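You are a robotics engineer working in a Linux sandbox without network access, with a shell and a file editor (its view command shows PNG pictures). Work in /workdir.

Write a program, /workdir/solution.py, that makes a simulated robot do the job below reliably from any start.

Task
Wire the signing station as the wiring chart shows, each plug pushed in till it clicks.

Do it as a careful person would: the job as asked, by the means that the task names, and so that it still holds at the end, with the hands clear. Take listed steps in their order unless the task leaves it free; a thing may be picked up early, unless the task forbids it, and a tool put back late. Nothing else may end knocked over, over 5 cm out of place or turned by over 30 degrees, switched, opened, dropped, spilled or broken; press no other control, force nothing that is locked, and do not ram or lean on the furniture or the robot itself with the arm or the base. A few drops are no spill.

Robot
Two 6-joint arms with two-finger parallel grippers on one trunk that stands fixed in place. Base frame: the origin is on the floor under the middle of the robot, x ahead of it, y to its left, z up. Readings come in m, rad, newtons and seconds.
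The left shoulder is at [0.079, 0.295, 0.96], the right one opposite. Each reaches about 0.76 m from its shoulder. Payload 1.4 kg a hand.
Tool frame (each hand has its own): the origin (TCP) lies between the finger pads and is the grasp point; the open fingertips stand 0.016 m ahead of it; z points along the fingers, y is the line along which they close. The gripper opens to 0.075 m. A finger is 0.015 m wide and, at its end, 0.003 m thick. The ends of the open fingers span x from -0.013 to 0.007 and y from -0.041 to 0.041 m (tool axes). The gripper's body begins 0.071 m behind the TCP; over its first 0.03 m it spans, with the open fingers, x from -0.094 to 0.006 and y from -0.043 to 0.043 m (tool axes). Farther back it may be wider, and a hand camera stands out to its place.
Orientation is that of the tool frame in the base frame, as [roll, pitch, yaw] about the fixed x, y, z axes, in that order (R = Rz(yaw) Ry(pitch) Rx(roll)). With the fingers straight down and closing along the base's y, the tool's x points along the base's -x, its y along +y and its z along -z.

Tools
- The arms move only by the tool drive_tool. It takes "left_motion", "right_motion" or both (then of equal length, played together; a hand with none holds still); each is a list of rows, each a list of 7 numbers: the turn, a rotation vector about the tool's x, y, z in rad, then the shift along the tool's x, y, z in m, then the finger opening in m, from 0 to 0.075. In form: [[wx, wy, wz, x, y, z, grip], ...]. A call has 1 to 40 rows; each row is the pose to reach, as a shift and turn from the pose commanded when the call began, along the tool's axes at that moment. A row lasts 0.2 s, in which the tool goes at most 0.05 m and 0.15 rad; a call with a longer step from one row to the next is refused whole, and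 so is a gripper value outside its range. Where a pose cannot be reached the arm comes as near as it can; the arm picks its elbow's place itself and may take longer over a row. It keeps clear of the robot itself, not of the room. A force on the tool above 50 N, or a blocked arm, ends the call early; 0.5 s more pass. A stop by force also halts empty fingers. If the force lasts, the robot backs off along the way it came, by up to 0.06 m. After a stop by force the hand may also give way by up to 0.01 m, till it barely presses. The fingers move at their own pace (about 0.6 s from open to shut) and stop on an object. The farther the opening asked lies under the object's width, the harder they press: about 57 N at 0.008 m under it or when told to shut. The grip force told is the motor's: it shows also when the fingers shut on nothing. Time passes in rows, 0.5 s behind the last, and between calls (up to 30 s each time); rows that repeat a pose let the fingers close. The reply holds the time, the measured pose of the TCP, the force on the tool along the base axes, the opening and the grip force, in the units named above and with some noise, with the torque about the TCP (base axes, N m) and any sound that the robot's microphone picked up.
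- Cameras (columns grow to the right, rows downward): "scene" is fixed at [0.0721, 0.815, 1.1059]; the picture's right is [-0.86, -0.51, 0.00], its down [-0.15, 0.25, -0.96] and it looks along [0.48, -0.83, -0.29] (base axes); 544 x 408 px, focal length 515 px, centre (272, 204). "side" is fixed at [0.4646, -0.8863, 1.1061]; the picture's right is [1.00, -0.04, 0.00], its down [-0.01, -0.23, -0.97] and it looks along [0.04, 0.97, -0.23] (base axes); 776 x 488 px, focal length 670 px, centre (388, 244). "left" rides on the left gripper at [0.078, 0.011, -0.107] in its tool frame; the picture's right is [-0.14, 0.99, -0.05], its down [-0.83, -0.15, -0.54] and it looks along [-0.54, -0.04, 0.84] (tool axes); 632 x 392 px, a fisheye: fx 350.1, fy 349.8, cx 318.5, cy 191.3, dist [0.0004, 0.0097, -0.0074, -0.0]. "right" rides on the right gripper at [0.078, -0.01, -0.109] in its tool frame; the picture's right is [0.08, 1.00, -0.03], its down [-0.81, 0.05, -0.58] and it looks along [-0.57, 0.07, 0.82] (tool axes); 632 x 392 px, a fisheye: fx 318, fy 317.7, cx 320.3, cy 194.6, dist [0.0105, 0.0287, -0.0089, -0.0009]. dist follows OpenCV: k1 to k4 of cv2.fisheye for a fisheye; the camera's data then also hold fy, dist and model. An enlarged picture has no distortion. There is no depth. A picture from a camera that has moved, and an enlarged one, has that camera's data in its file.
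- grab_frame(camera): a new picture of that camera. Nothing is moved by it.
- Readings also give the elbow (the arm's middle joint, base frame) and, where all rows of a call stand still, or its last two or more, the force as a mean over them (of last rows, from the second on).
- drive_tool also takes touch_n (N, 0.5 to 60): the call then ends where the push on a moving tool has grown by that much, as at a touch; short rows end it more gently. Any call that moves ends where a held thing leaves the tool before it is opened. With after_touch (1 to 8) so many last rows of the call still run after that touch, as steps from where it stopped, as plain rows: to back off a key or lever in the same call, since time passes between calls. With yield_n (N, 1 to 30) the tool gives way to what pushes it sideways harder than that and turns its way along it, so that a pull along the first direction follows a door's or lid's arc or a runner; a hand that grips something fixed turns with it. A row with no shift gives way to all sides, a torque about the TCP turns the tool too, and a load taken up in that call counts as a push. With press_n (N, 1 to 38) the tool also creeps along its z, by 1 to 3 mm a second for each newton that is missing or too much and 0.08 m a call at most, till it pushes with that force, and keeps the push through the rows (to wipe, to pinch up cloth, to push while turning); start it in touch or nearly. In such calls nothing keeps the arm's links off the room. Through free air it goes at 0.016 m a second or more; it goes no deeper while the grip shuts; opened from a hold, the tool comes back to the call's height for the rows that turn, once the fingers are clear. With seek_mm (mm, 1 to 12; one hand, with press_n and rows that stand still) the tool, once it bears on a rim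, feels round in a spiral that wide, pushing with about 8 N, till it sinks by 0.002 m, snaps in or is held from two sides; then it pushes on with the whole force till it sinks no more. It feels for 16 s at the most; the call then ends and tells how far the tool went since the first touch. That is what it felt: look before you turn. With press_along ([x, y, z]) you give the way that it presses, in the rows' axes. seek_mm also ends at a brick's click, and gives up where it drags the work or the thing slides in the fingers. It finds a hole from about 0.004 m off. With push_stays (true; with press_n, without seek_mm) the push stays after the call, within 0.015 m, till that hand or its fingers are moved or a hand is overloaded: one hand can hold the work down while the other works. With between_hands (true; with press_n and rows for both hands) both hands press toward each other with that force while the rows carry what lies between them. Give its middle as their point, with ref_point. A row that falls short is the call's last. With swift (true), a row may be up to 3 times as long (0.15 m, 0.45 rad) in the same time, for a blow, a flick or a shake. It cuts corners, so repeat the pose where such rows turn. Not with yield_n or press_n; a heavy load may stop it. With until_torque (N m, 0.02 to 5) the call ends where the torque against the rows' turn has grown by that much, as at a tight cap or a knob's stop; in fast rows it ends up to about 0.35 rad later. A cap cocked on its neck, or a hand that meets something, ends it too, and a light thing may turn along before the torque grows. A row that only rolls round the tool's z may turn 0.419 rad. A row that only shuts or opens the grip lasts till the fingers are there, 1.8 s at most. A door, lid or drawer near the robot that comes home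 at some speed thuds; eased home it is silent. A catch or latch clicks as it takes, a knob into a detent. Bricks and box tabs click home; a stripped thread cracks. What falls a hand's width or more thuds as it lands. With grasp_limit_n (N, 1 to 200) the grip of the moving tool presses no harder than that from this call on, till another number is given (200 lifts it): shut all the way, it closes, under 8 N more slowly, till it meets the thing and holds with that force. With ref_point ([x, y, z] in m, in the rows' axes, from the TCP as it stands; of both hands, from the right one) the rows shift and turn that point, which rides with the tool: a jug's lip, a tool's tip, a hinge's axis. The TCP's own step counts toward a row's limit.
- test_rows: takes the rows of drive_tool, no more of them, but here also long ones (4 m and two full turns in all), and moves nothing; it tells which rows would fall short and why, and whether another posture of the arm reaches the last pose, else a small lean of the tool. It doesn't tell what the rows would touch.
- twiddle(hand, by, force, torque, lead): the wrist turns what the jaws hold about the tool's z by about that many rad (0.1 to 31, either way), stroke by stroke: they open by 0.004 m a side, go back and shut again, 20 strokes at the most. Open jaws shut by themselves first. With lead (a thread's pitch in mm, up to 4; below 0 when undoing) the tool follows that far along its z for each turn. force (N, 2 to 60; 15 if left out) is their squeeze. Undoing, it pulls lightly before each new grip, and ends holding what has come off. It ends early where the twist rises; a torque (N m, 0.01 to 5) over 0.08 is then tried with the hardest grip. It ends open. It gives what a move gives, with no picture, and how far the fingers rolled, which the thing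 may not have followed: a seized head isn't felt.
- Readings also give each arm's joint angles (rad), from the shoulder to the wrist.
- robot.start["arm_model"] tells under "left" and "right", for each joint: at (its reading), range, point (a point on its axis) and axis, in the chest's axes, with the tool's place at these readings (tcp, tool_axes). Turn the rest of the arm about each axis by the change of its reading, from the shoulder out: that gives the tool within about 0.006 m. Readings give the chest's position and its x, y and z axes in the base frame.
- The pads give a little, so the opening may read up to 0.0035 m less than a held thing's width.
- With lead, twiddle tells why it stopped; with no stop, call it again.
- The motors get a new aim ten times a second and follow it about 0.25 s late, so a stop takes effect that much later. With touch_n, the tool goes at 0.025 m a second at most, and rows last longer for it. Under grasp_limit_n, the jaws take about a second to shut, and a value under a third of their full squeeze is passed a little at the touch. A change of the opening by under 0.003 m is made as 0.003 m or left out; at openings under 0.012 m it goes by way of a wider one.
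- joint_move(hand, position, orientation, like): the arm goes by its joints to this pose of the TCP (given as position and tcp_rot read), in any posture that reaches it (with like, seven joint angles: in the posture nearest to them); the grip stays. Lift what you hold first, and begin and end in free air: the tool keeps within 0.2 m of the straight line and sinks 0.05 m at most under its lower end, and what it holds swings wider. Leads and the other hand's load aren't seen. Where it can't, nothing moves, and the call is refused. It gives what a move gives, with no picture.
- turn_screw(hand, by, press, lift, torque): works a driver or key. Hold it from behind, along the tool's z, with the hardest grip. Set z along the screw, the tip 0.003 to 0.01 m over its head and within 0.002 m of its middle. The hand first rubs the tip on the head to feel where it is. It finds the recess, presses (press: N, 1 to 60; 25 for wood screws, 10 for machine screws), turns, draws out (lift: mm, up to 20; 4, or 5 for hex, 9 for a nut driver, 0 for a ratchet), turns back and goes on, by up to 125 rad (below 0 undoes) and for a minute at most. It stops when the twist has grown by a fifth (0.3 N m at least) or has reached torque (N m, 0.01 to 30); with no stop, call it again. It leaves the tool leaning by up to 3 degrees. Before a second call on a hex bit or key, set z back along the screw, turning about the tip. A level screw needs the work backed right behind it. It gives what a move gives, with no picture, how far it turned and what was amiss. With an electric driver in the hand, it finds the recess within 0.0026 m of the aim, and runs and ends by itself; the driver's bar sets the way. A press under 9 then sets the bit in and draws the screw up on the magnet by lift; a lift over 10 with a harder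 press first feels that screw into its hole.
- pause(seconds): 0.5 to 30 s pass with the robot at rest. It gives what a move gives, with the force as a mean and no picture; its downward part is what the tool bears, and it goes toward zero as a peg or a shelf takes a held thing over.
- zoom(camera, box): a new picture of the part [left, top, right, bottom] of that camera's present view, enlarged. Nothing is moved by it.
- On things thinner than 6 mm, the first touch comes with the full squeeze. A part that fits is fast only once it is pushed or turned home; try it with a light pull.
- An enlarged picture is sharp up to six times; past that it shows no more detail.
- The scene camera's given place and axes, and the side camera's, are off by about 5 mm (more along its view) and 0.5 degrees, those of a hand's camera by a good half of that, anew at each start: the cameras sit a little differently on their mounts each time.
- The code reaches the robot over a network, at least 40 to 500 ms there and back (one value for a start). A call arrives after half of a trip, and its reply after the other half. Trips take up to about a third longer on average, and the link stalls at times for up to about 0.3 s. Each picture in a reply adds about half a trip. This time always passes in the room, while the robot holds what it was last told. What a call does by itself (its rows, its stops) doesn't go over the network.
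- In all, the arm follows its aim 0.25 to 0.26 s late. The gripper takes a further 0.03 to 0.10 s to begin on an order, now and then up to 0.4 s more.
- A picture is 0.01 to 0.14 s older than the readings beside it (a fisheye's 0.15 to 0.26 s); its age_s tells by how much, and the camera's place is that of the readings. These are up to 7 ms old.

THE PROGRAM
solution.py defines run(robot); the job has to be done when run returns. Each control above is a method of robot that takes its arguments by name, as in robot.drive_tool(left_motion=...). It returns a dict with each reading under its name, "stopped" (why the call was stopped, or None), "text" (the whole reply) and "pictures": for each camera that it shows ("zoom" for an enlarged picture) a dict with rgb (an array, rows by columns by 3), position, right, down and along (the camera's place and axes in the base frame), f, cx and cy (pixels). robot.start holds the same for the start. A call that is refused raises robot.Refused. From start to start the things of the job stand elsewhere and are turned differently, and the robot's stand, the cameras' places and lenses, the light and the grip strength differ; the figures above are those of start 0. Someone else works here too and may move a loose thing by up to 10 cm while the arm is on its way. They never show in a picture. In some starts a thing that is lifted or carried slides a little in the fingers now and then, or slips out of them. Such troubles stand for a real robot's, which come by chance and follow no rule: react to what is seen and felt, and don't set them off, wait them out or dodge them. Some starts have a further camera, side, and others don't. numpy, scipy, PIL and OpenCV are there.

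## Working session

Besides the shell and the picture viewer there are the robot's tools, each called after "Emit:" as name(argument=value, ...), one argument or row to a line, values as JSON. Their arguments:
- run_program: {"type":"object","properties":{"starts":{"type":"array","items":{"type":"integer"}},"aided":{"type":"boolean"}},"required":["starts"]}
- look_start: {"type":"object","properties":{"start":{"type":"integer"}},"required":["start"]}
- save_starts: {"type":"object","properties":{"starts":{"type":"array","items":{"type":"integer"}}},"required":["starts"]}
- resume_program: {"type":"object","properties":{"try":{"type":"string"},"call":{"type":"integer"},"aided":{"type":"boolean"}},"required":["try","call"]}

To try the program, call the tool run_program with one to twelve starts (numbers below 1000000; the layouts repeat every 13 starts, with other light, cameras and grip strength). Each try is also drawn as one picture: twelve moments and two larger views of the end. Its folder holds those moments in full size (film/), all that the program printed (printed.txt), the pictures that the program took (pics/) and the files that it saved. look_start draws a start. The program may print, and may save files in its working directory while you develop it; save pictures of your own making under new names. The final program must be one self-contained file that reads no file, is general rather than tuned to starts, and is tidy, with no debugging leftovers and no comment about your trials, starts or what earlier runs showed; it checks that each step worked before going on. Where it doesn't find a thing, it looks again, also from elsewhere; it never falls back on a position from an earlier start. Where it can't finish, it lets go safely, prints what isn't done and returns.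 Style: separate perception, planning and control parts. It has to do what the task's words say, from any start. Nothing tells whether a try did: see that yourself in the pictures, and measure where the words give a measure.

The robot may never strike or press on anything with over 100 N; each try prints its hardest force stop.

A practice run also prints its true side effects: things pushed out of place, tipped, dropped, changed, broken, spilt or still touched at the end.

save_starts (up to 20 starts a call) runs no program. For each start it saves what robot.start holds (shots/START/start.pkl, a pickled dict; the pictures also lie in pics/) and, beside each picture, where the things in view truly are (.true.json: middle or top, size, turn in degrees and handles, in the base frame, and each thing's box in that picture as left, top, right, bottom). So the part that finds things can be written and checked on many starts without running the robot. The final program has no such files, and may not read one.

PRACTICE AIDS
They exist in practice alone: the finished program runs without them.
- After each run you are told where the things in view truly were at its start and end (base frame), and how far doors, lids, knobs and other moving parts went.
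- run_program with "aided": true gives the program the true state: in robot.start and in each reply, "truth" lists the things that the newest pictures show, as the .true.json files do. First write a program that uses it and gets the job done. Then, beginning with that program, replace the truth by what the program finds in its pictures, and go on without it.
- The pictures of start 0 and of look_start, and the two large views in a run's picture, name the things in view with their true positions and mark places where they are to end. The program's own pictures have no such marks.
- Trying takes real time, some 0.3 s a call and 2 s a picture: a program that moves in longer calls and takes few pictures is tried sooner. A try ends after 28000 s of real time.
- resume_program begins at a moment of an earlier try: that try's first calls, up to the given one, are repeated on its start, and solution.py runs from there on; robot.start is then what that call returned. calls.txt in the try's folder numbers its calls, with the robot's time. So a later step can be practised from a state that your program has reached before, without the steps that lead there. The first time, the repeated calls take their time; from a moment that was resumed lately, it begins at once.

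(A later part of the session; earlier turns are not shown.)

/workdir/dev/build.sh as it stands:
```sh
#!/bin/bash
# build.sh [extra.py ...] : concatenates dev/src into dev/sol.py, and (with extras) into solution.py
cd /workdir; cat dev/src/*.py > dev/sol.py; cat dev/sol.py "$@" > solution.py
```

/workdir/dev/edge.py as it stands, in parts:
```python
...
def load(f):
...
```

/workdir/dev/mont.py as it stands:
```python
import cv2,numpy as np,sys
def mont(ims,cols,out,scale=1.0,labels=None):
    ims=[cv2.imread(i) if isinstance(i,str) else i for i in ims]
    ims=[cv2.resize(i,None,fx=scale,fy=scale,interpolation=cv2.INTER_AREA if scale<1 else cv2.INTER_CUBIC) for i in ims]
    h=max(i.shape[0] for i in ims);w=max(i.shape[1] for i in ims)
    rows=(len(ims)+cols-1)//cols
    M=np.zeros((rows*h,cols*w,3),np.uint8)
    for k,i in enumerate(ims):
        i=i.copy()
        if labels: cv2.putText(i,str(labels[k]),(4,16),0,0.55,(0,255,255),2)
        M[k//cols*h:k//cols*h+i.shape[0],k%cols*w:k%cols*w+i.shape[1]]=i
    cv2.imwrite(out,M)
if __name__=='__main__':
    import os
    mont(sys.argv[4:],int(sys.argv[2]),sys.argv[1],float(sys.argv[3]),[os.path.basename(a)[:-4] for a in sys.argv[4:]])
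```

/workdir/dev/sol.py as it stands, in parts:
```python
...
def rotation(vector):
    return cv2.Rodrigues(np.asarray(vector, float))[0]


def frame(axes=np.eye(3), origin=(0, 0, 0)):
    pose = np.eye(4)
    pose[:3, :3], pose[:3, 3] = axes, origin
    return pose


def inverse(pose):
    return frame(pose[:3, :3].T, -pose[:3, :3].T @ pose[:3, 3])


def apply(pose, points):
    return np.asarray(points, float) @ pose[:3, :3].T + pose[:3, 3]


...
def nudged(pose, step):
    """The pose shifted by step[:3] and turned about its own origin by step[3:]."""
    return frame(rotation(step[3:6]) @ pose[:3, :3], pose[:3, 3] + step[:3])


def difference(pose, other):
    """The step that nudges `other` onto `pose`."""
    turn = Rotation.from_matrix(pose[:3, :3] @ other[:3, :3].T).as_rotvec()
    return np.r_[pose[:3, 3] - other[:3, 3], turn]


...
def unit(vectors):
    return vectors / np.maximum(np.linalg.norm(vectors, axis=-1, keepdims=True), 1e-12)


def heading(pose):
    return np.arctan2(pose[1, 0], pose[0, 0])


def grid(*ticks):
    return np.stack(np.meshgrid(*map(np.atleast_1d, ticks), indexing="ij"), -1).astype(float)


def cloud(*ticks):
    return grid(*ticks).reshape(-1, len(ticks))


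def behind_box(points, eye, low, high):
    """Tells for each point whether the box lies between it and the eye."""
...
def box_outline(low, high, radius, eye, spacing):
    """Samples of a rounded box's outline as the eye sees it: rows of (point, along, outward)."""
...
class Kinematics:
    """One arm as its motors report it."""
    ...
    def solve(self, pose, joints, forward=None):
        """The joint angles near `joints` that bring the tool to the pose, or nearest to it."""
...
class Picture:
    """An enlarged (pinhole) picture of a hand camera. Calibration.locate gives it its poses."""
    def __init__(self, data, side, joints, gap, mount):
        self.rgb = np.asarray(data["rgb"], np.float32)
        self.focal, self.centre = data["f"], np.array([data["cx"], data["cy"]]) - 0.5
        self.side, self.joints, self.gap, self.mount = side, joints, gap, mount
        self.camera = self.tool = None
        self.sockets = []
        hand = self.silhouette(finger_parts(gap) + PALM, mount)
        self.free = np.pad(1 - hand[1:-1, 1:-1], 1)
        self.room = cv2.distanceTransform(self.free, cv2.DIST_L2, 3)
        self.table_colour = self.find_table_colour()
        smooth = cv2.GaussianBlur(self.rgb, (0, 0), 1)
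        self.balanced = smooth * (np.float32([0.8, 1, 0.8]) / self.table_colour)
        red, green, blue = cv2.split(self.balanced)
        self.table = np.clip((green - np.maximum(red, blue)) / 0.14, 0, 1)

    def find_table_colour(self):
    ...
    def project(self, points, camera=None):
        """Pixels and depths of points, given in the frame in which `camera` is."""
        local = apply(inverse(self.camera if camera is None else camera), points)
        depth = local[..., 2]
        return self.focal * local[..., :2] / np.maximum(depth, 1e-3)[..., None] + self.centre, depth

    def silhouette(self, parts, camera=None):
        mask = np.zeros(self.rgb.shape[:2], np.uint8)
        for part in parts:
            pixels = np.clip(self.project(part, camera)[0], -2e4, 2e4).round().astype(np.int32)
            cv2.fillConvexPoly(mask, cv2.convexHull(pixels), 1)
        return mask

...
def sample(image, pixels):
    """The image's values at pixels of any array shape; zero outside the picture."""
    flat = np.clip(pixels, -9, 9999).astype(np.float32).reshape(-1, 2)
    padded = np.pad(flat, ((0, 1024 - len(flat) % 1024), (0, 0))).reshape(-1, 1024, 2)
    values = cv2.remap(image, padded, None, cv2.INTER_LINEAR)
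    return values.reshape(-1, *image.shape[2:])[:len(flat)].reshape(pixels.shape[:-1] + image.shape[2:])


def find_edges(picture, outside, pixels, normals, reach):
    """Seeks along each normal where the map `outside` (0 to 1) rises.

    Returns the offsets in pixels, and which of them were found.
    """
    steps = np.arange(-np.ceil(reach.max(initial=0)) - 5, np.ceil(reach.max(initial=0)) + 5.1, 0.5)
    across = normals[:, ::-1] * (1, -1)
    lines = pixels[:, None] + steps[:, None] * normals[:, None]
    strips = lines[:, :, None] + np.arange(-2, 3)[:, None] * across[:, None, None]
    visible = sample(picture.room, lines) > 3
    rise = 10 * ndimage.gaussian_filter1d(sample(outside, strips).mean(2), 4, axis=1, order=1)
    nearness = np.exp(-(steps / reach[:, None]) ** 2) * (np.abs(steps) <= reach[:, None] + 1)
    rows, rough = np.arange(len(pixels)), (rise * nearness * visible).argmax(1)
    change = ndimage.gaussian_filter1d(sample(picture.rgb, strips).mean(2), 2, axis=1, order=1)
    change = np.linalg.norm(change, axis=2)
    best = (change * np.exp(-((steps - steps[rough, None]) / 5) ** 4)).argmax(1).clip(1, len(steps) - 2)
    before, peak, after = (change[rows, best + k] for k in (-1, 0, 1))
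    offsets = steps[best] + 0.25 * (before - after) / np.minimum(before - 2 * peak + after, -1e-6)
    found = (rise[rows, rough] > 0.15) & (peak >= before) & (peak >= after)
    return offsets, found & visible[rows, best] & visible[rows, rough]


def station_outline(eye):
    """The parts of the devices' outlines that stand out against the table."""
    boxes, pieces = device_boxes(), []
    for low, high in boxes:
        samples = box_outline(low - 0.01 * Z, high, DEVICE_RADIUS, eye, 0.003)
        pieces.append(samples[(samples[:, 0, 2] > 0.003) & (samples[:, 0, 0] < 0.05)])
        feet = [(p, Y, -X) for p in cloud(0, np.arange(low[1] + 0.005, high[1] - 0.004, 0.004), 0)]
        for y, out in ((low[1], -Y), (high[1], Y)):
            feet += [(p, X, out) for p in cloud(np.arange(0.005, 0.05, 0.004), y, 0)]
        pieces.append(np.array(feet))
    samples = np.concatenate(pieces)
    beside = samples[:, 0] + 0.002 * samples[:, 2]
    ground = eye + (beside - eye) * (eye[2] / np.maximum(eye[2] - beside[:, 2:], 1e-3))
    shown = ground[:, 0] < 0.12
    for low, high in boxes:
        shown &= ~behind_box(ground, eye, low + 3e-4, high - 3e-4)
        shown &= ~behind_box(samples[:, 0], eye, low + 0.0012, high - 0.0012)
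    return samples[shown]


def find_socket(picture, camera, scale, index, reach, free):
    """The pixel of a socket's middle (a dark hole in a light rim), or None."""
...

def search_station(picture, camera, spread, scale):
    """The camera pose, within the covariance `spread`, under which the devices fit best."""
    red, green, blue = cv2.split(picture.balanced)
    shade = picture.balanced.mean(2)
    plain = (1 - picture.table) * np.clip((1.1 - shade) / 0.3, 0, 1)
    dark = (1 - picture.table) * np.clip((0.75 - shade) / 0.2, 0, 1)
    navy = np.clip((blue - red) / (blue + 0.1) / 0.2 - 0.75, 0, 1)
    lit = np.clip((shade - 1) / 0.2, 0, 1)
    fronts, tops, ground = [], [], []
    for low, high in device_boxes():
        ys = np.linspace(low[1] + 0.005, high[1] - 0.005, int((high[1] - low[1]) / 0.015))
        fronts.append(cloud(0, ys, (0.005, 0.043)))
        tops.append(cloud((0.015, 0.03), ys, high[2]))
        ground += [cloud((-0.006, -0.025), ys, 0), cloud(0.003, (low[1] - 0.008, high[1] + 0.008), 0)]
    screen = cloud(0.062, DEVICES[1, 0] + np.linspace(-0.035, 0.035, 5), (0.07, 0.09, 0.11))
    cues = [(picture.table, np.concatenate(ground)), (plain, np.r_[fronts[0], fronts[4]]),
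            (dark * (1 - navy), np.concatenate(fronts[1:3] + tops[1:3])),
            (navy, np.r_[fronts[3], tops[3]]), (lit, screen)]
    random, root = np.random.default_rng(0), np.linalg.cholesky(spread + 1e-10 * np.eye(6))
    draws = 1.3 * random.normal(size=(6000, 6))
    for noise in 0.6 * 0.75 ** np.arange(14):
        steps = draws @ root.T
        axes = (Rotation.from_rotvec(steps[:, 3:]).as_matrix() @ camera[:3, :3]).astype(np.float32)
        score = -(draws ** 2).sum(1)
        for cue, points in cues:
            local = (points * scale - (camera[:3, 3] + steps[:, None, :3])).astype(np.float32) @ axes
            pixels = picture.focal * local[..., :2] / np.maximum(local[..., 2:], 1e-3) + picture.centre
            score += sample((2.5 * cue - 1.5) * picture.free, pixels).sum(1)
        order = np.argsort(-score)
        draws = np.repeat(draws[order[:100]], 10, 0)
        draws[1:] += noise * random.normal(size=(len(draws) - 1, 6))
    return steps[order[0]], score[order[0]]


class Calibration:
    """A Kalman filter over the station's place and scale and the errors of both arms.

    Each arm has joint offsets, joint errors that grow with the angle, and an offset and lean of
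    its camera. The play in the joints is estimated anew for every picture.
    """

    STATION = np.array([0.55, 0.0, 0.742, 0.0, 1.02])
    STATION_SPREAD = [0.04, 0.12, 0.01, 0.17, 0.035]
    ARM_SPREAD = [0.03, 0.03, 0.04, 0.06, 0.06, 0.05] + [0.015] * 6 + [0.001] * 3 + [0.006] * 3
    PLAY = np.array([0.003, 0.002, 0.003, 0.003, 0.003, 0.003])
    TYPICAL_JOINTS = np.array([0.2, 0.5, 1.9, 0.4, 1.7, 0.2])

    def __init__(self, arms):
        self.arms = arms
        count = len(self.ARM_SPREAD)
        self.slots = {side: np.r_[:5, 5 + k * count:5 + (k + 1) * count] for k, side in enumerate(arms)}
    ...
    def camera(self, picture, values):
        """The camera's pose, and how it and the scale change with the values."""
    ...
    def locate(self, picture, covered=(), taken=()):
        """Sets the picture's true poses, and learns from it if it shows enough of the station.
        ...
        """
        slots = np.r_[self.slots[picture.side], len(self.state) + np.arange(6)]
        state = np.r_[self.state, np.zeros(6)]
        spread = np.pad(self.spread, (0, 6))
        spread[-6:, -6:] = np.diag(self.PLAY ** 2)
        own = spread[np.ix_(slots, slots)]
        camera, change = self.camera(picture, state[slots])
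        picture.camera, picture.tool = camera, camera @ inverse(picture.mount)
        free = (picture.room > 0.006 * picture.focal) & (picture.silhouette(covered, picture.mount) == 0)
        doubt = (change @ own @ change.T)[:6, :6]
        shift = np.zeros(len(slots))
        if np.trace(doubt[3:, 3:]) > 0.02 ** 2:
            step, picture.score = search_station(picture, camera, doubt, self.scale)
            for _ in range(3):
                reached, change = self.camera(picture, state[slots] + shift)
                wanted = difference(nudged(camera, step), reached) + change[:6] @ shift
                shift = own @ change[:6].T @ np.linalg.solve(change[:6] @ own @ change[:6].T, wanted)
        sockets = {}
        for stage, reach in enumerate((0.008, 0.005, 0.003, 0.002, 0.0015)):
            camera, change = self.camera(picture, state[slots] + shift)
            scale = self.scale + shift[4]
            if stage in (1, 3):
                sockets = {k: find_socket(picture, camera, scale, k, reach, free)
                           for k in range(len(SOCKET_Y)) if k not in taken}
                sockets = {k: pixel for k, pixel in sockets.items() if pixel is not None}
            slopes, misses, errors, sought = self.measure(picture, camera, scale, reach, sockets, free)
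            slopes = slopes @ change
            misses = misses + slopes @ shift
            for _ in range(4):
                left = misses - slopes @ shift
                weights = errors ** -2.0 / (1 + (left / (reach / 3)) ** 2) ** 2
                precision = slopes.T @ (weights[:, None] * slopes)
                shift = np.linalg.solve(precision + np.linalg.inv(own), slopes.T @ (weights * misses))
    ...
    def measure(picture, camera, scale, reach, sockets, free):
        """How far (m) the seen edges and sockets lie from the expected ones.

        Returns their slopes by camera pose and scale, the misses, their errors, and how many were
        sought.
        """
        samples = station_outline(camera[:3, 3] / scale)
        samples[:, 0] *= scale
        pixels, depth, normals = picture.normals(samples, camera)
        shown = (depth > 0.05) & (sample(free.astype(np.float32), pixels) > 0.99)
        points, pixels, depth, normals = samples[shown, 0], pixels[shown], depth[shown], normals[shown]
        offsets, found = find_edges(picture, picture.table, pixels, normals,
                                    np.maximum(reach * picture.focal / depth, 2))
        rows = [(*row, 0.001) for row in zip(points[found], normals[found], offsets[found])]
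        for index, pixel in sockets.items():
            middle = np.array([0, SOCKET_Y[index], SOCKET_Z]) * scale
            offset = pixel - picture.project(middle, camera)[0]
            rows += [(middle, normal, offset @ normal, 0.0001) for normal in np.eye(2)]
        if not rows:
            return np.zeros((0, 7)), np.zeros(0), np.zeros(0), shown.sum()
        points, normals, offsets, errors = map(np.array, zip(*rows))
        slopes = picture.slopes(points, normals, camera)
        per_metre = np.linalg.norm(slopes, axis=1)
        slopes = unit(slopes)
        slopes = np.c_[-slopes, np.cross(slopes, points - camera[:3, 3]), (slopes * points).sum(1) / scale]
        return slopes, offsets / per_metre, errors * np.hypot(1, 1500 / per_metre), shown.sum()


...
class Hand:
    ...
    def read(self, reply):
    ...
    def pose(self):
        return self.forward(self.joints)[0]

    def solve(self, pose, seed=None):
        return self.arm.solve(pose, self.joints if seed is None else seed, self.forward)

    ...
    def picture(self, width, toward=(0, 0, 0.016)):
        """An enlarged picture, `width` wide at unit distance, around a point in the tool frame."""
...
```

View /workdir/v/a.png

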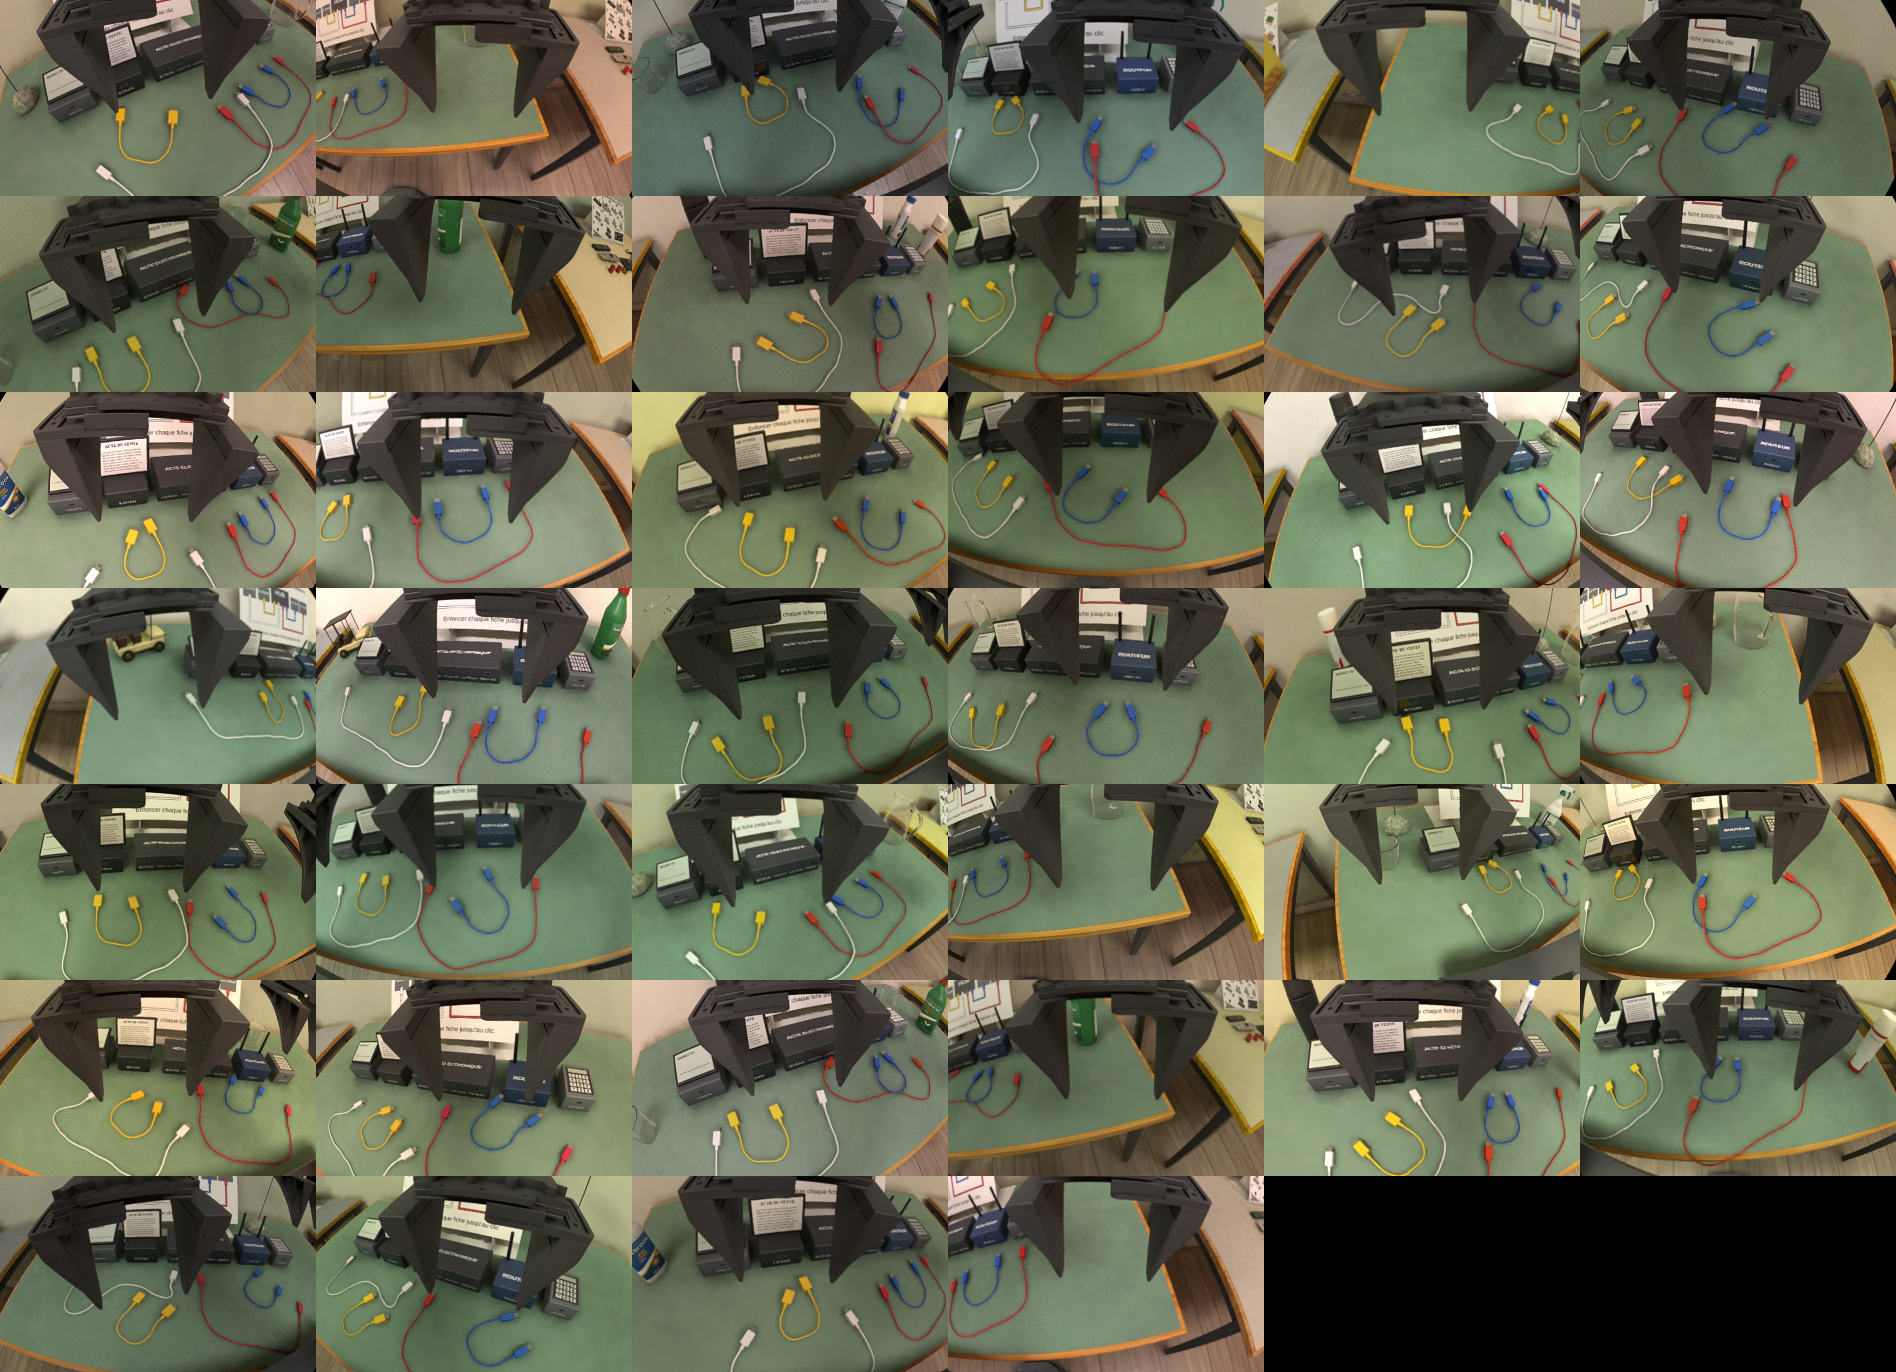

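```bash
cd /workdir && export OMP_NUM_THREADS=1 OPENBLAS_NUM_THREADS=1 && cp dev/sol.py dev/sol_old.py && cat > dev/src/b_shapes.py <<'E'
# ======================================================================================
# Shapes of the equipment (m; sizes are multiplied by the measured scale)
# ======================================================================================

# Left to right: tablet, screen, hub, router, reader. Middle (y), width, depth.
DEVICES = np.array([(0.3147, 0.1142, 0.09), (0.18, 0.0953, 0.07), (0.0, 0.2005, 0.1),
                    (-0.185, 0.1048, 0.09), (-0.3073, 0.0807, 0.1)])
DEVICE_HEIGHT, DEVICE_RADIUS = 0.0565, 0.004

# Left to right: the device, the place along it (y) and the kind of each socket.
SOCKETS = [(0, 0, "usb"), (1, 0, "video"), (2, 0.072, "video"), (2, 0.024, "usb"),
           (2, -0.024, "usb"), (2, -0.072, "network"), (3, 0, "network"), (4, 0, "usb")]
SOCKET_HEIGHT = 0.0364
RIMS = {"usb": (0.01343, 0.00613), "video": (0.01531, 0.00611), "network": (0.01315, 0.00952)}

# Length, width and height of a plug's body and of its metal nose.
KINDS = {"white": "usb", "red": "usb", "yellow": "video", "blue": "network"}
BODIES = {"usb": (0.03, 0.017, 0.0106), "video": (0.03, 0.02, 0.0115),
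          "network": (0.03, 0.015, 0.0135)}
NOSES = {"usb": (0.009, 0.012, 0.0045), "video": (0.009, 0.014, 0.0045),
         "network": (0.013, 0.0117, 0.008)}
PLUG_RADIUS, BOOT_LENGTH, BOOT_RADII = 0.0015, 0.012, (0.0039, 0.0026)

# A finger in slices along the tool's z: z, least x, greatest x, thickness.
FINGER = np.array([(0.016, -0.005, 0.004, 0.003), (0.0, -0.018, 0.006, 0.0055),
                   (-0.02, -0.033, 0.007, 0.013), (-0.045, -0.06, 0.009, 0.025),
                   (-0.06, -0.094, 0.012, 0.03)])
PALM = [cloud((-0.094, 0.012), (-0.055, 0.055), (-0.05, -0.09)),
        cloud((-0.08, -0.015), (-0.035, 0.035), (-0.09, -0.16))]
FULLY_OPEN = 0.075


def device_boxes(scale):
    return [(y * Y - width / 2 * scale * Y, y * Y + np.array([depth, width / 2, DEVICE_HEIGHT]) * scale)
            for y, width, depth in DEVICES]


def socket_middle(index, scale):
    device, along, _ = SOCKETS[index]
    return np.array([0, DEVICES[device, 0] + along * scale, SOCKET_HEIGHT * scale])


def rim_outline(index, scale):
    """Samples along the light rim of a socket: rows of (point, along, outward)."""
    width, height = np.array(RIMS[SOCKETS[index][2]]) * scale
    middle, samples = socket_middle(index, scale), []
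    for side in (-1, 1):
        samples += [(middle + (0, share * width, side * height / 2), Y, side * Z)
                    for share in np.linspace(-0.36, 0.36, 5)]
        samples += [(middle + (0, side * width / 2, share * height), Z, side * Y)
                    for share in np.linspace(-0.22, 0.22, 3)]
    return np.array(samples)


def station_outline(eye, scale):
    """The parts of the devices' outlines that stand out against the table."""
    boxes, pieces = device_boxes(scale), []
    for low, high in boxes:
        samples = box_outline(low - 0.01 * Z, high, DEVICE_RADIUS, eye, 0.003)
        pieces.append(samples[(samples[:, 0, 2] > 0.003) & (samples[:, 0, 0] < 0.05)])
        feet = [(p, Y, -X) for p in cloud(0, np.arange(low[1] + 0.005, high[1] - 0.004, 0.004), 0)]
        for y, out in ((low[1], -Y), (high[1], Y)):
            feet += [(p, X, out) for p in cloud(np.arange(0.005, 0.05, 0.004), y, 0)]
        pieces.append(np.array(feet))
    samples = np.concatenate(pieces)
    beside = samples[:, 0] + 0.002 * samples[:, 2]
    ground = eye + (beside - eye) * (eye[2] / np.maximum(eye[2] - beside[:, 2:], 1e-3))
    shown = ground[:, 0] < 0.12
    for low, high in boxes:
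        shown &= ~behind_box(ground, eye, low + 3e-4, high - 3e-4)
        shown &= ~behind_box(samples[:, 0], eye, low + 0.0015, high - 0.0015)
    return samples[shown]


def finger_parts(gap):
    """Corner points of convex pieces that make up both fingers, in the tool frame."""
    return [np.array([(x, side * (gap / 2 + y), z) for z, back, front, thick in FINGER[k:k + 2]
                      for x in (back, front) for y in (0, thick)])
            for side in (1, -1) for k in range(len(FINGER) - 1)]


@dataclass(eq=False)
class Plug:
    """A plug whose frame lies in the middle of its body, with x toward the nose and z up."""

    colour: str
    scale: float
    pose: np.ndarray = None

    @property
    def half(self):
        return np.array(BODIES[KINDS[self.colour]]) * self.scale / 2

    @property
    def nose(self):
        return np.array(NOSES[KINDS[self.colour]]) * self.scale

    @property
    def middle(self):
        return self.pose[:3, 3]

    @property
    def tip(self):
        return apply(self.pose, (self.half[0] + self.nose[0]) * X)

    def at(self, pose):
        return Plug(self.colour, self.scale, pose)

    def parts(self):
        """Corner points of the body, the nose and the boot."""
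        corners = cloud((-1, 1), (-1, 1), (-1, 1))
        boot = np.array([BOOT_LENGTH / 2, BOOT_RADII[0], BOOT_RADII[0]]) * self.scale
        return [apply(self.pose, part) for part in (
            corners * self.half, (corners + X) * self.nose / 2 + self.half * X,
            (corners - X) * boot - self.half * X)]

    def outline(self, eye):
        """The samples of the body's outline that the boot and the cord do not cross."""
        eye = apply(inverse(self.pose), eye)
        samples = box_outline(-self.half, self.half, PLUG_RADIUS * self.scale, eye, 0.0012)
        cord = np.array([self.half[0] + 0.03, 0.0052, 0.0052])
        beyond = samples[:, 0] + 0.06 * unit(samples[:, 0] - eye)
        samples = samples[~behind_box(beyond, eye, -cord, cord * (Y + Z) - self.half * X)]
        samples = samples @ self.pose[:3, :3].T
        samples[:, 0] += self.middle
        return samples


E
python3 - <<'E'
t=open('/workdir/dev/src/c_percept.py').read()
a=t.index('def station_outline');b=t.index('def search_station')
new='''def find_rim(picture, camera, outline, reach, free):
    """Finds a socket's light rim within `reach` (m) of its expected outline.

    Returns the samples of the outline that were seen and their pixels, or None.
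    """
    cell, middle = 0.00025, outline[:, 0].mean(0)
    half = np.abs(outline[:, 0] - middle).max(0)[1:]
    margin = int(reach / cell) + 2
    extent = np.round((half + 0.0015) / cell).astype(int) + margin
    face = grid(0, *(np.arange(-count, count + 1) * cell for count in extent))[0]
    pixels, depth = picture.project(face + middle, camera)
    resolution = picture.focal / depth.mean()
    if depth.min() < 0.05 or resolution * unit(middle - camera[:3, 3])[0] < 1100:
        return None
    seen = sample(free, pixels)
    thin = cv2.morphologyEx(np.log(sample(picture.grey, pixels) + 8), cv2.MORPH_TOPHAT, np.ones((9, 9)))
    beyond = (np.abs(face[margin:-margin, margin:-margin, 1:]) - half).max(2)
    score, share = correlate(thin, np.exp(-(beyond / 0.0006) ** 2), seen)
    score *= np.clip(share / 0.45, 0, 1)
    if score.max() < 0.6:
        return None
    moved = outline.copy()
    moved[:, 0, 1:] += (peak_place(score) - margin) * cell
    pixels, _, normals = picture.normals(moved, camera)
    steps = np.arange(-6, 6.1, 0.25)
    light = profiles(picture.grey, pixels, normals, steps, 0.0008 * resolution) ** 2.2
    ridge = -ndimage.gaussian_filter1d(light, 4.5, axis=1, order=2)
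    offsets, strength = peaks(ridge, steps, np.exp(-(steps / 4) ** 4))
    found = (sample(free, pixels) > 0.99) & (np.abs(offsets) < 1 + 0.0003 * resolution)
    if found.sum() < 5:
        return None
    found &= strength > 0.3 * np.median(strength[found])
    return outline[found], (pixels + normals * offsets[:, None])[found]


'''
t=t[:a]+new+t[b:]
a=t.index('def find_edges');b=t.index('def find_rim')
new='''def profiles(image, pixels, normals, steps, width):
    """The image along each normal, as a mean over a strip."""
    across = normals[:, None, None, ::-1] * (1, -1) * np.linspace(-width, width, 5)[:, None]
    lines = pixels[:, None] + steps[:, None] * normals[:, None]
    return sample(image, lines[:, :, None] + across).mean(2)


def peaks(curves, steps, preference):
    """The place and height of each curve's preferred peak; the height is 0 where there is none."""
    best = (curves * preference).argmax(1).clip(1, len(steps) - 2)
    before, top, after = (curves[np.arange(len(curves)), best + k] for k in (-1, 0, 1))
    fine = (before - after) / np.minimum(before - 2 * top + after, -1e-9) / 2
    return steps[best] + fine.clip(-1, 1) * (steps[1] - steps[0]), top * (np.abs(fine) <= 0.5)


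def peak_place(score):
    """The row and column of a map's highest point, to a fraction of a cell."""
    row, column = np.unravel_index(score.argmax(), score.shape)
    return np.array([peaks(line[None], np.arange(len(line)), 1)[0][0]
                     for line in (score[:, column], score[row])])


def correlate(image, pattern, seen):
    """How well the pattern fits the seen parts of the image at each shift, and its share seen."""
    def total(a, b):
        return cv2.matchTemplate(np.float32(seen * a), np.float32(b), cv2.TM_CCORR).astype(float)

    image, ones = image - image.mean(), np.ones_like(pattern)
    count, a, b = total(1, ones) + 0.1, total(image, ones), total(1, pattern)
    spread = (total(image ** 2, ones) - a * a / count) * (total(1, pattern ** 2) - b * b / count)
    return (total(image, pattern) - a * b / count) / np.sqrt(spread.clip(0) + 1), b / pattern.sum()


def find_edges(picture, outside, pixels, normals, reach):
    """Seeks along each normal, `reach` pixels each way, where the map `outside` (0 to 1) rises.

    Returns the offsets in pixels, and which of them were found.
    """
    farthest = np.ceil(reach.max(initial=0)) + 5
    steps = np.arange(-farthest, farthest + 0.1, 0.5)
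    rise = 10 * ndimage.gaussian_filter1d(profiles(outside, pixels, normals, steps, 2), 4, 1, order=1)
    nearness = np.exp(-(steps / reach[:, None]) ** 2) * (np.abs(steps) <= reach[:, None] + 1)
    rough = (rise * nearness).argmax(1)
    change = ndimage.gaussian_filter1d(profiles(picture.rgb, pixels, normals, steps, 2), 2, 1, order=1)
    offsets, strength = peaks(np.linalg.norm(change, axis=2), steps,
                              np.exp(-((steps - steps[rough, None]) / 5) ** 4))
    return offsets, (rise[np.arange(len(rough)), rough] > 0.15) & (strength > 0)


'''
t=t[:a]+new+t[b:]
t=t.replace("for low, high in device_boxes():\n        ys","for low, high in device_boxes(scale):\n        ys").replace("local = (points * scale - (camera","local = (points - (camera").replace("(0.005, 0.043)","(0.005, 0.047)").replace("(0.07, 0.09, 0.11)","(0.075, 0.095, 0.115)")
t=t.replace("""        self.table = np.clip((green - np.maximum(red, blue)) / 0.14, 0, 1)
""","""        self.grey = self.rgb.mean(2)
        self.table = ramp(green - np.maximum(red, blue), 0, 0.14)
        most, least = self.balanced.max(2) + 0.05, self.balanced.min(2)
        tints = {"yellow": np.minimum(red, green) - blue, "red": red - np.maximum(green, blue),
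                 "blue": blue - red}
        self.colours = {name: ramp(tint / most, 0.2, 0.45) * ramp(tint, 0.1, 0.4)
                        for name, tint in tints.items()}
        self.colours["white"] = ramp(least / most, 0.72, 0.8) * ramp(least - 0.4 * self.table, 0.5, 1.25)
""")
t=t.replace("""        free = (picture.room > 0.006 * picture.focal) & (picture.silhouette(covered, picture.mount) == 0)
""","""        free = np.float32(picture.room > 0.006 * picture.focal) * (1 - picture.silhouette(covered, picture.mount))
""")
t=t.replace("""{k: find_socket(picture, camera, scale, k, reach, free)
                           for k in range(len(SOCKET_Y)) if k not in taken}""","""{k: find_rim(picture, camera, rim_outline(k, scale), reach, free)
                           for k in range(len(SOCKETS)) if k not in taken}""")
t=t.replace("{k: pixel for k, pixel in sockets.items() if pixel is not None}","{k: rim for k, rim in sockets.items() if rim}")
a=t.index("        samples = station_outline(camera[:3, 3] / scale)")
t=t[:a]+'''        samples = station_outline(camera[:3, 3], scale)
        pixels, depth, normals = picture.normals(samples, camera)
        shown = (depth > 0.05) & (sample(free, pixels) * sample(picture.room, pixels) > 0.02 * picture.focal)
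        samples, pixels, depth, normals = samples[shown], pixels[shown], depth[shown], normals[shown]
        offsets, found = find_edges(picture, picture.table, pixels, normals,
                                    np.maximum(reach * picture.focal / depth, 2))
        edges = samples[found], (pixels + normals * offsets[:, None])[found]
        samples, seen = map(np.concatenate, zip(edges, *sockets.values()))
        points, (pixels, _, normals) = samples[:, 0], picture.normals(samples, camera)
        slopes = picture.slopes(points, normals, camera)
        resolution, slopes = np.linalg.norm(slopes, axis=1), unit(slopes)
        device = (np.abs(points[:, 1:2] - DEVICES[:, 0]) - DEVICES[:, 1] / 2).argmin(1)
        growth = (slopes * (points - np.outer(DEVICES[device, 0], Y))).sum(1) / scale
        errors = np.where(np.arange(len(points)) < found.sum(), np.hypot(0.002, 2 / resolution),
                          np.hypot(0.0001, 0.4 / resolution))
        return (np.c_[-slopes, np.cross(slopes, points - camera[:3, 3]), growth],
                ((seen - pixels) * normals).sum(1) / resolution, errors, shown.sum())


'''
t=t.replace("[0.55, 0.0, 0.742, 0.0, 1.02]","[0.53, 0.0, 0.741, 0.0, 1.0]").replace("[0.04, 0.12, 0.01, 0.17, 0.035]","[0.045, 0.12, 0.01, 0.17, 0.04]")
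open('/workdir/dev/src/c_percept.py','w').write(t)
g=open('/workdir/dev/src/a_geom.py').read()
g=g.replace("def heading(pose):",'''def ramp(values, low, high):
    return np.clip((values - low) / (high - low), 0, 1)


def heading(pose):''')
open('/workdir/dev/src/a_geom.py','w').write(g)
E
cat > dev/src/d_plugs.py <<'E'
def find_mount(picture):
    """The camera's pose on the tool that puts both open fingertips where they are seen, or None."""
    dull = 1 - np.max(list(picture.colours.values()), 0)
    fingers = dull * (1 - picture.table) * ramp(picture.balanced.mean(2), 0.85, 0.55)
    tips = cloud(0.004, np.array([-1, 1]) * (picture.gap / 2 + 0.0015), 0.014)
    mount = picture.mount
    for _ in range(3):
        pixels, depth = picture.project(tips, mount)
        model = cv2.GaussianBlur(np.float32(picture.silhouette(finger_parts(picture.gap), mount)), (0, 0), 2)
        radius, slopes, misses = int(0.006 * picture.focal / depth.mean()), [], []
        for tip, pixel in zip(tips, pixels):
            window = grid(*[np.arange(-2 * radius, 2 * radius + 1)] * 2) + pixel
            score, _ = correlate(sample(fingers, window), sample(model, window[radius:-radius, radius:-radius]),
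                                 sample(np.ones_like(model), window))
            if score.max() < 0.85:
                return None
            slope = picture.slopes(np.array([tip, tip]), np.eye(2), mount)
            slopes.append(np.c_[-slope, np.cross(slope, tip - mount[:3, 3])])
            misses.append(peak_place(score) - radius)
        slopes, spread = np.concatenate(slopes), np.repeat([0.003, 0.006], 3)
        misses = np.concatenate(misses) + slopes @ difference(mount, picture.mount)
        mount = nudged(picture.mount, np.linalg.solve(slopes.T @ slopes + np.diag(spread ** -2), slopes.T @ misses))
    return mount


def fit_plug(picture, guess, spread, reaches=(0.004, 0.0025, 0.0015, 0.001)):
    """Fits a plug to its outline. `spread` tells how far off the guess may be, in its own axes.

    Returns the plug and the share of its visible outline that fits.
    """
    axes = np.kron(np.eye(2), guess.pose[:3, :3])
    prior = axes @ np.diag(np.asarray(spread) ** -2.0) @ axes.T
    outside, plug, step = 1 - picture.colours[guess.colour], guess, np.zeros(6)
    for reach in reaches:
        samples = plug.outline(picture.camera[:3, 3])
        pixels, depth, normals = picture.normals(samples, picture.camera)
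        shown = sample(picture.room, pixels - normals * (0.0007 * picture.focal / depth[:, None])) > 1
        if shown.sum() < 12 or depth.min() < 0.04:
            return guess, 0
        offsets, found = find_edges(picture, outside, pixels, normals,
                                    np.maximum(reach * picture.focal / depth, 1.5))
        found &= shown
        slopes = picture.slopes(samples[found, 0], normals[found], picture.camera)
        resolution, slopes = np.linalg.norm(slopes, axis=1), unit(slopes)
        slopes = np.c_[slopes, np.cross(samples[found, 0] - plug.middle, slopes)]
        misses, errors = offsets[found] / resolution + slopes @ step, np.hypot(0.0002, 0.6 / resolution)
        for _ in range(5):
            left = misses - slopes @ step
            weights = errors ** -2 / (1 + (left / np.maximum(errors, reach - 0.001)) ** 2) ** 2
            step = np.linalg.solve(slopes.T @ (weights[:, None] * slopes) + prior, slopes.T @ (weights * misses))
        plug = guess.at(nudged(guess.pose, step))
    return plug, np.sum(np.abs(left) < 1.5 * errors) / shown.sum()


def table_in_view(picture, scale, raised):
    """Marks the pixels in which neither the hand, a device nor a raised plug hides the table."""
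    hiding = [cloud(*zip(low, high + 0.08 * Z)) for low, high in device_boxes(scale)]
    hiding += [part for plug in raised for part in plug.parts()]
    hiding = [part for part in hiding if picture.project(part)[1].max() > 0.02]
    return np.float32(picture.free * (1 - picture.silhouette(hiding)))


def find_plugs(picture, colour, scale, raised=()):
    """The plugs of one colour that lie on the table, each with a measure of how well it shows."""
    shape, cell = Plug(colour, scale), 0.002
    length, width, height = shape.half
    seen = table_in_view(picture, scale, raised)
    tint = ramp(picture.colours[colour], 0.2, 0.8)
    places = grid(np.arange(-0.4, 0, cell), np.arange(-0.55, 0.55, cell), 1.5 * height)[:, :, 0]
    thick = cv2.blur(sample(tint * seen, picture.project(places)[0]), (5, 5)) > 0.85
    places = places[thick] - 0.5 * height * Z
    places = places[::1 + len(places) // 1500]
    along = np.linspace(-length + 0.002, length - 0.002, 6)
    inside = np.r_[cloud(along, (0.002 - width, width - 0.002), height),
                   cloud(-length - np.linspace(0.002, 0.016, 8), 0, 0.001)]
    around = np.r_[cloud(along[1:-1], (-width - 0.006, width + 0.006), 0),
                   cloud(-length - 0.008, (-0.009, 0.009), 0),
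                   cloud(length + np.array([0.006, 0.011, 0.016]), (-0.001, 0.001), height)]
    yaws = np.linspace(-np.pi, np.pi, 40, endpoint=False)
    signed, scores = (2 * tint - 1) * seen, np.zeros((len(places), len(yaws)))
    for k, yaw in enumerate(yaws):
        for sign, points in ((1, inside), (-1, around)):
            pixels = picture.project(places[:, None] + points @ rotation(yaw * Z).T)[0]
            scores[:, k] += sign * sample(signed, pixels).mean(1) / 2
    plugs = []
    while scores.size and scores.max() > 0.6:
        place, k = np.unravel_index(scores.argmax(), scores.shape)
        plug, fitting = fit_plug(picture, shape.at(frame(rotation(yaws[k] * Z), places[place])),
                                 (0.004, 0.004, 0.001, 0.04, 0.04, 0.15))
        if fitting > 0.5:
            plugs.append((plug, fitting * scores.max()))
        scores[np.linalg.norm(places - places[place], axis=1) < 0.015] = 0
    return plugs


E
dev/build.sh && cat > dev/sw.py <<'E'
import sys,pickle,time,json; sys.path.insert(0,'/workdir/dev')
from sol import *
from mont import mont
np.set_printoptions(linewidth=200,suppress=True,precision=3)
def swload(s):
    st,PP,state=pickle.load(open(f'/workdir/runs/008_start{s}/sweep.pkl','rb'))
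    return st,PP,state
def show(rgb,g=.7): return (255*(np.asarray(rgb)[::-1,::-1,::-1]/255.)**g).astype(np.uint8).copy()
def mk(p,mount=None): return Picture(p['data'],p['side'],p['joints'],p['gap'],p['mount'] if mount is None else mount)
def dots(im,u,c,r=1):
    for a in u: cv2.circle(im,tuple((np.clip(a,-99,2999)*8).round().astype(int)),int(r*8),c,-1,cv2.LINE_AA,3)
def overlay(p,scale=None,plugs=(),fingers=False,k=1):
    im=show(p.rgb)[::-1,::-1].copy()
    if k>1: im=cv2.resize(im,None,fx=k,fy=k,interpolation=cv2.INTER_CUBIC)
    m=lambda u:(u+.5)*k-.5
    if scale:
        u,d=p.project(station_outline(p.camera[:3,3],scale)[:,0]);dots(im,m(u[d>.03]),(0,255,255),.6)
        u,d=p.project(np.array([socket_middle(k,scale) for k in range(8)]));dots(im,m(u[d>.03]),(0,255,255))
        for o,a in dict(p.sockets).values(): dots(im,m(a),(0,0,255),.6)
    for g in plugs: dots(im,m(p.project(g.outline(p.camera[:3,3])[:,0])[0]),(255,0,255),.5);dots(im,m(p.project(g.parts()[1][4:])[0]),(255,255,0),.7)
    if fingers: dots(im,m(p.project(np.concatenate(finger_parts(p.gap)),p.mount)[0]),(0,255,0),1)
    return im[::-1,::-1].copy()
def truth(s):
    import glob
    o={}
    for f in glob.glob(f'/workdir/shots/{s}/pics/*.true.json'):
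        for t in json.load(open(f))['things']:
            if t['name'].endswith('plug'): o[tuple(t['centre'])]=t
    return list(o.values())
E
python3 - <<'E'
import sys; sys.path.insert(0,'dev')
from sw import *
ims=[]
for s in (0,2,11):
    st,PP,state=swload(s);M={}
    for p in PP[4:6]:
        m=find_mount(mk(p));M[p['side']]=m;print(s,p['side'],None if m is None else difference(m,p['mount'])*1e3)
    C=Calibration({a:Kinematics(st,a) for a in ('left','right')});o=[];t=time.time()
    for i,p in enumerate(PP):
        pic=mk(p,M[p['side']]);ok=C.locate(pic);o.append(f"{i}{'' if ok else 'X'}:{''.join(map(str,pic.sockets))}/{pic.stats[3]:.0f}")
        if i<2:
            t0=time.time();pl=[a for c in KINDS for a in find_plugs(pic,c,C.scale)];print([(a.colour,round(q,2)) for a,q in pl],time.time()-t0,C.scale);ims.append(overlay(pic,C.scale,[a for a,q in pl]))
    print(' '.join(o),C.state[:5],time.time()-t)
mont(ims,3,'v/a.png',1)
E
```

```text
0 left [-1.496 -1.309  3.654  0.313  0.347  0.302]
0 right [-1.353  2.093 -1.907  0.381 -1.227 -3.379]
[('white', np.float64(0.98)), ('white', np.float64(0.52)), ('red', np.float64(0.91)), ('red', np.float64(0.36)), ('yellow', np.float64(0.97)), ('yellow', np.float64(0.99)), ('yellow', np.float64(0.46)), ('yellow', np.float64(0.67)), ('blue', np.float64(0.59))] 0.20357942581176758 1.0104892398552086
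[('white', np.float64(0.43)), ('red', np.float64(0.92)), ('red', np.float64(0.65)), ('red', np.float64(0.5)), ('blue', np.float64(0.93)), ('blue', np.float64(0.73)), ('blue', np.float64(0.74)), ('blue', np.float64(0.56))] 0.20903992652893066 1.0111155671496184
0:/4 1:/0 2:/0 3:/0 4:01/1 5X:/0 6:/0 7:/0 8:/0 9:/0 10:/0 11:/1 12:/0 13:/0 14:23456/1 15:345/0 16:245/1 17:45/1 18:2345/1 19:2345/1 20:2345/0 21:234/0 22:123/0 23:23/0 24:25/2 25:2/2 26:1234/0 27:12/0 28:123/3 29:1/2 30:0123/0 31:1/0 32:012/1 33:01/1 34:0/0 35:/0 36:01/1 37:0/0 38:0/0 39:0/0 40:01/1 41:0/0 42:/0 43:/0 44:/0 45:/0 46:/0 47:/1 48:/0 49:/0 50:/1 51:/0 52:1/1 53:/1 54:2345/2 55:2345/2 56:/0 57X:/0 58:23456/5 59:345/3 60:456/1 61:45/0 62:3456/2 63:56/1 64:467/1 65:6/0 66:4567/4 67:6/2 68:67/1 69:67/1 70:/1 71X:/0 72:67/3 73:7/1 74:7/0 75:7/0 76:67/2 77:7/1 [0.559 0.104 0.737 0.208 1.01 ] 12.487449169158936
2 left [-2.194 -1.736  3.146 -2.789 -0.032  5.505]
2 right [ 0.545  0.648  0.466  1.875  0.411 -3.678]
[('white', np.float64(0.63)), ('white', np.float64(0.96)), ('white', np.float64(0.41)), ('white', np.float64(0.65)), ('red', np.float64(0.52)), ('red', np.float64(0.67)), ('yellow', np.float64(0.93)), ('yellow', np.float64(0.49)), ('yellow', np.float64(0.43)), ('blue', np.float64(0.47))] 0.1888277530670166 0.9898418865178806
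[('white', np.float64(0.72)), ('red', np.float64(0.78)), ('red', np.float64(0.5)), ('yellow', np.float64(0.77)), ('yellow', np.float64(0.37)), ('blue', np.float64(0.61)), ('blue', np.float64(0.79))] 0.19207525253295898 0.9907291420734572
0:/3 1:/2 2:/1 3:/1 4X:/0 5:67/73 6X:/2 7X:/0 8:/1 9X:/1 10X:/1 11:/2 12X:/0 13X:/2 14X:/10 15:234/11 16:234/11 17:234/10 18X:/0 19:/0 20X:/2 21X:/2 22X:/8 23X:/9 24X:/1 25X:/0 26:/3 27X:/3 28X:/0 29X:/0 30:/0 31X:/0 32X:/1 33X:/1 34X:/0 35X:/1 36X:/0 37X:/0 38:/4 39X:/3 40X:/0 41X:/0 42:/1 43:/1 44:/0 45:/2 46:/1 47:/1 48:/1 49:/1 50:12345/5 51:234/3 52:1234/6 53:234/1 54:2345/0 55:2345/1 56:23456/7 57:2345/1 58:23456/4 59:45/1 60:456/1 61:45/0 62:3456/2 63:56/1 64:467/4 65:6/0 66:4567/4 67:6/1 68:67/3 69:67/3 70:7/0 71:7/0 72:67/6 73:7/1 74:7/1 75:7/0 76:67/2 77:7/0 [ 0.492 -0.152  0.751 -0.26   0.97 ] 14.371954441070557
11 left None
11 right [-2.694  1.426  5.44  -1.261  0.308  0.604]
[('white', np.float64(0.57)), ('white', np.float64(0.7)), ('red', np.float64(0.9)), ('yellow', np.float64(0.95)), ('yellow', np.float64(0.85)), ('yellow', np.float64(0.37)), ('yellow', np.float64(0.32)), ('blue', np.float64(0.74)), ('blue', np.float64(0.43))] 0.2511425018310547 0.999210438015405
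[('red', np.float64(0.95)), ('red', np.float64(0.9)), ('yellow', np.float64(0.64)), ('blue', np.float64(0.8)), ('blue', np.float64(0.63)), ('blue', np.float64(0.44)), ('blue', np.float64(0.5))] 0.21291160583496094 0.9987394859067155
0:/5 1:/0 2:/2 3:/0 4:01/2 5X:/0 6:/1 7:/0 8:/0 9:/1 10:/1 11:/0 12:/0 13:/1 14:23456/9 15:345/15 16:245/3 17:45/0 18:2345/1 19:2345/1 20:2345/4 21:234/2 22:123/30 23:23/0 24:124/6 25:2/2 26:1234/2 27:12/2 28:123/5 29:1/2 30:0123/6 31:1/0 32:012/5 33:01/4 34:0/0 35:0/0 36:0/1 37:0/0 38:0/1 39:0/1 40:01/1 41:0/1 42:/0 43:/0 44:/0 45:/0 46:/0 47:/0 48:/0 49:/0 50:2345/1 51:234/0 52:134/3 53:34/2 54:234/2 55:234/1 56:3456/2 57:345/1 58:2356/2 59:5/1 60:56/1 61:5/0 62:3456/2 63:56/1 64:467/4 65:6/0 66:4567/4 67:6/1 68:67/1 69:67/1 70:/0 71:/0 72:67/2 73:7/2 74:7/0 75:7/0 76:67/1 77:7/1 [0.477 0.137 0.73  0.169 1.056] 15.031073093414307
```

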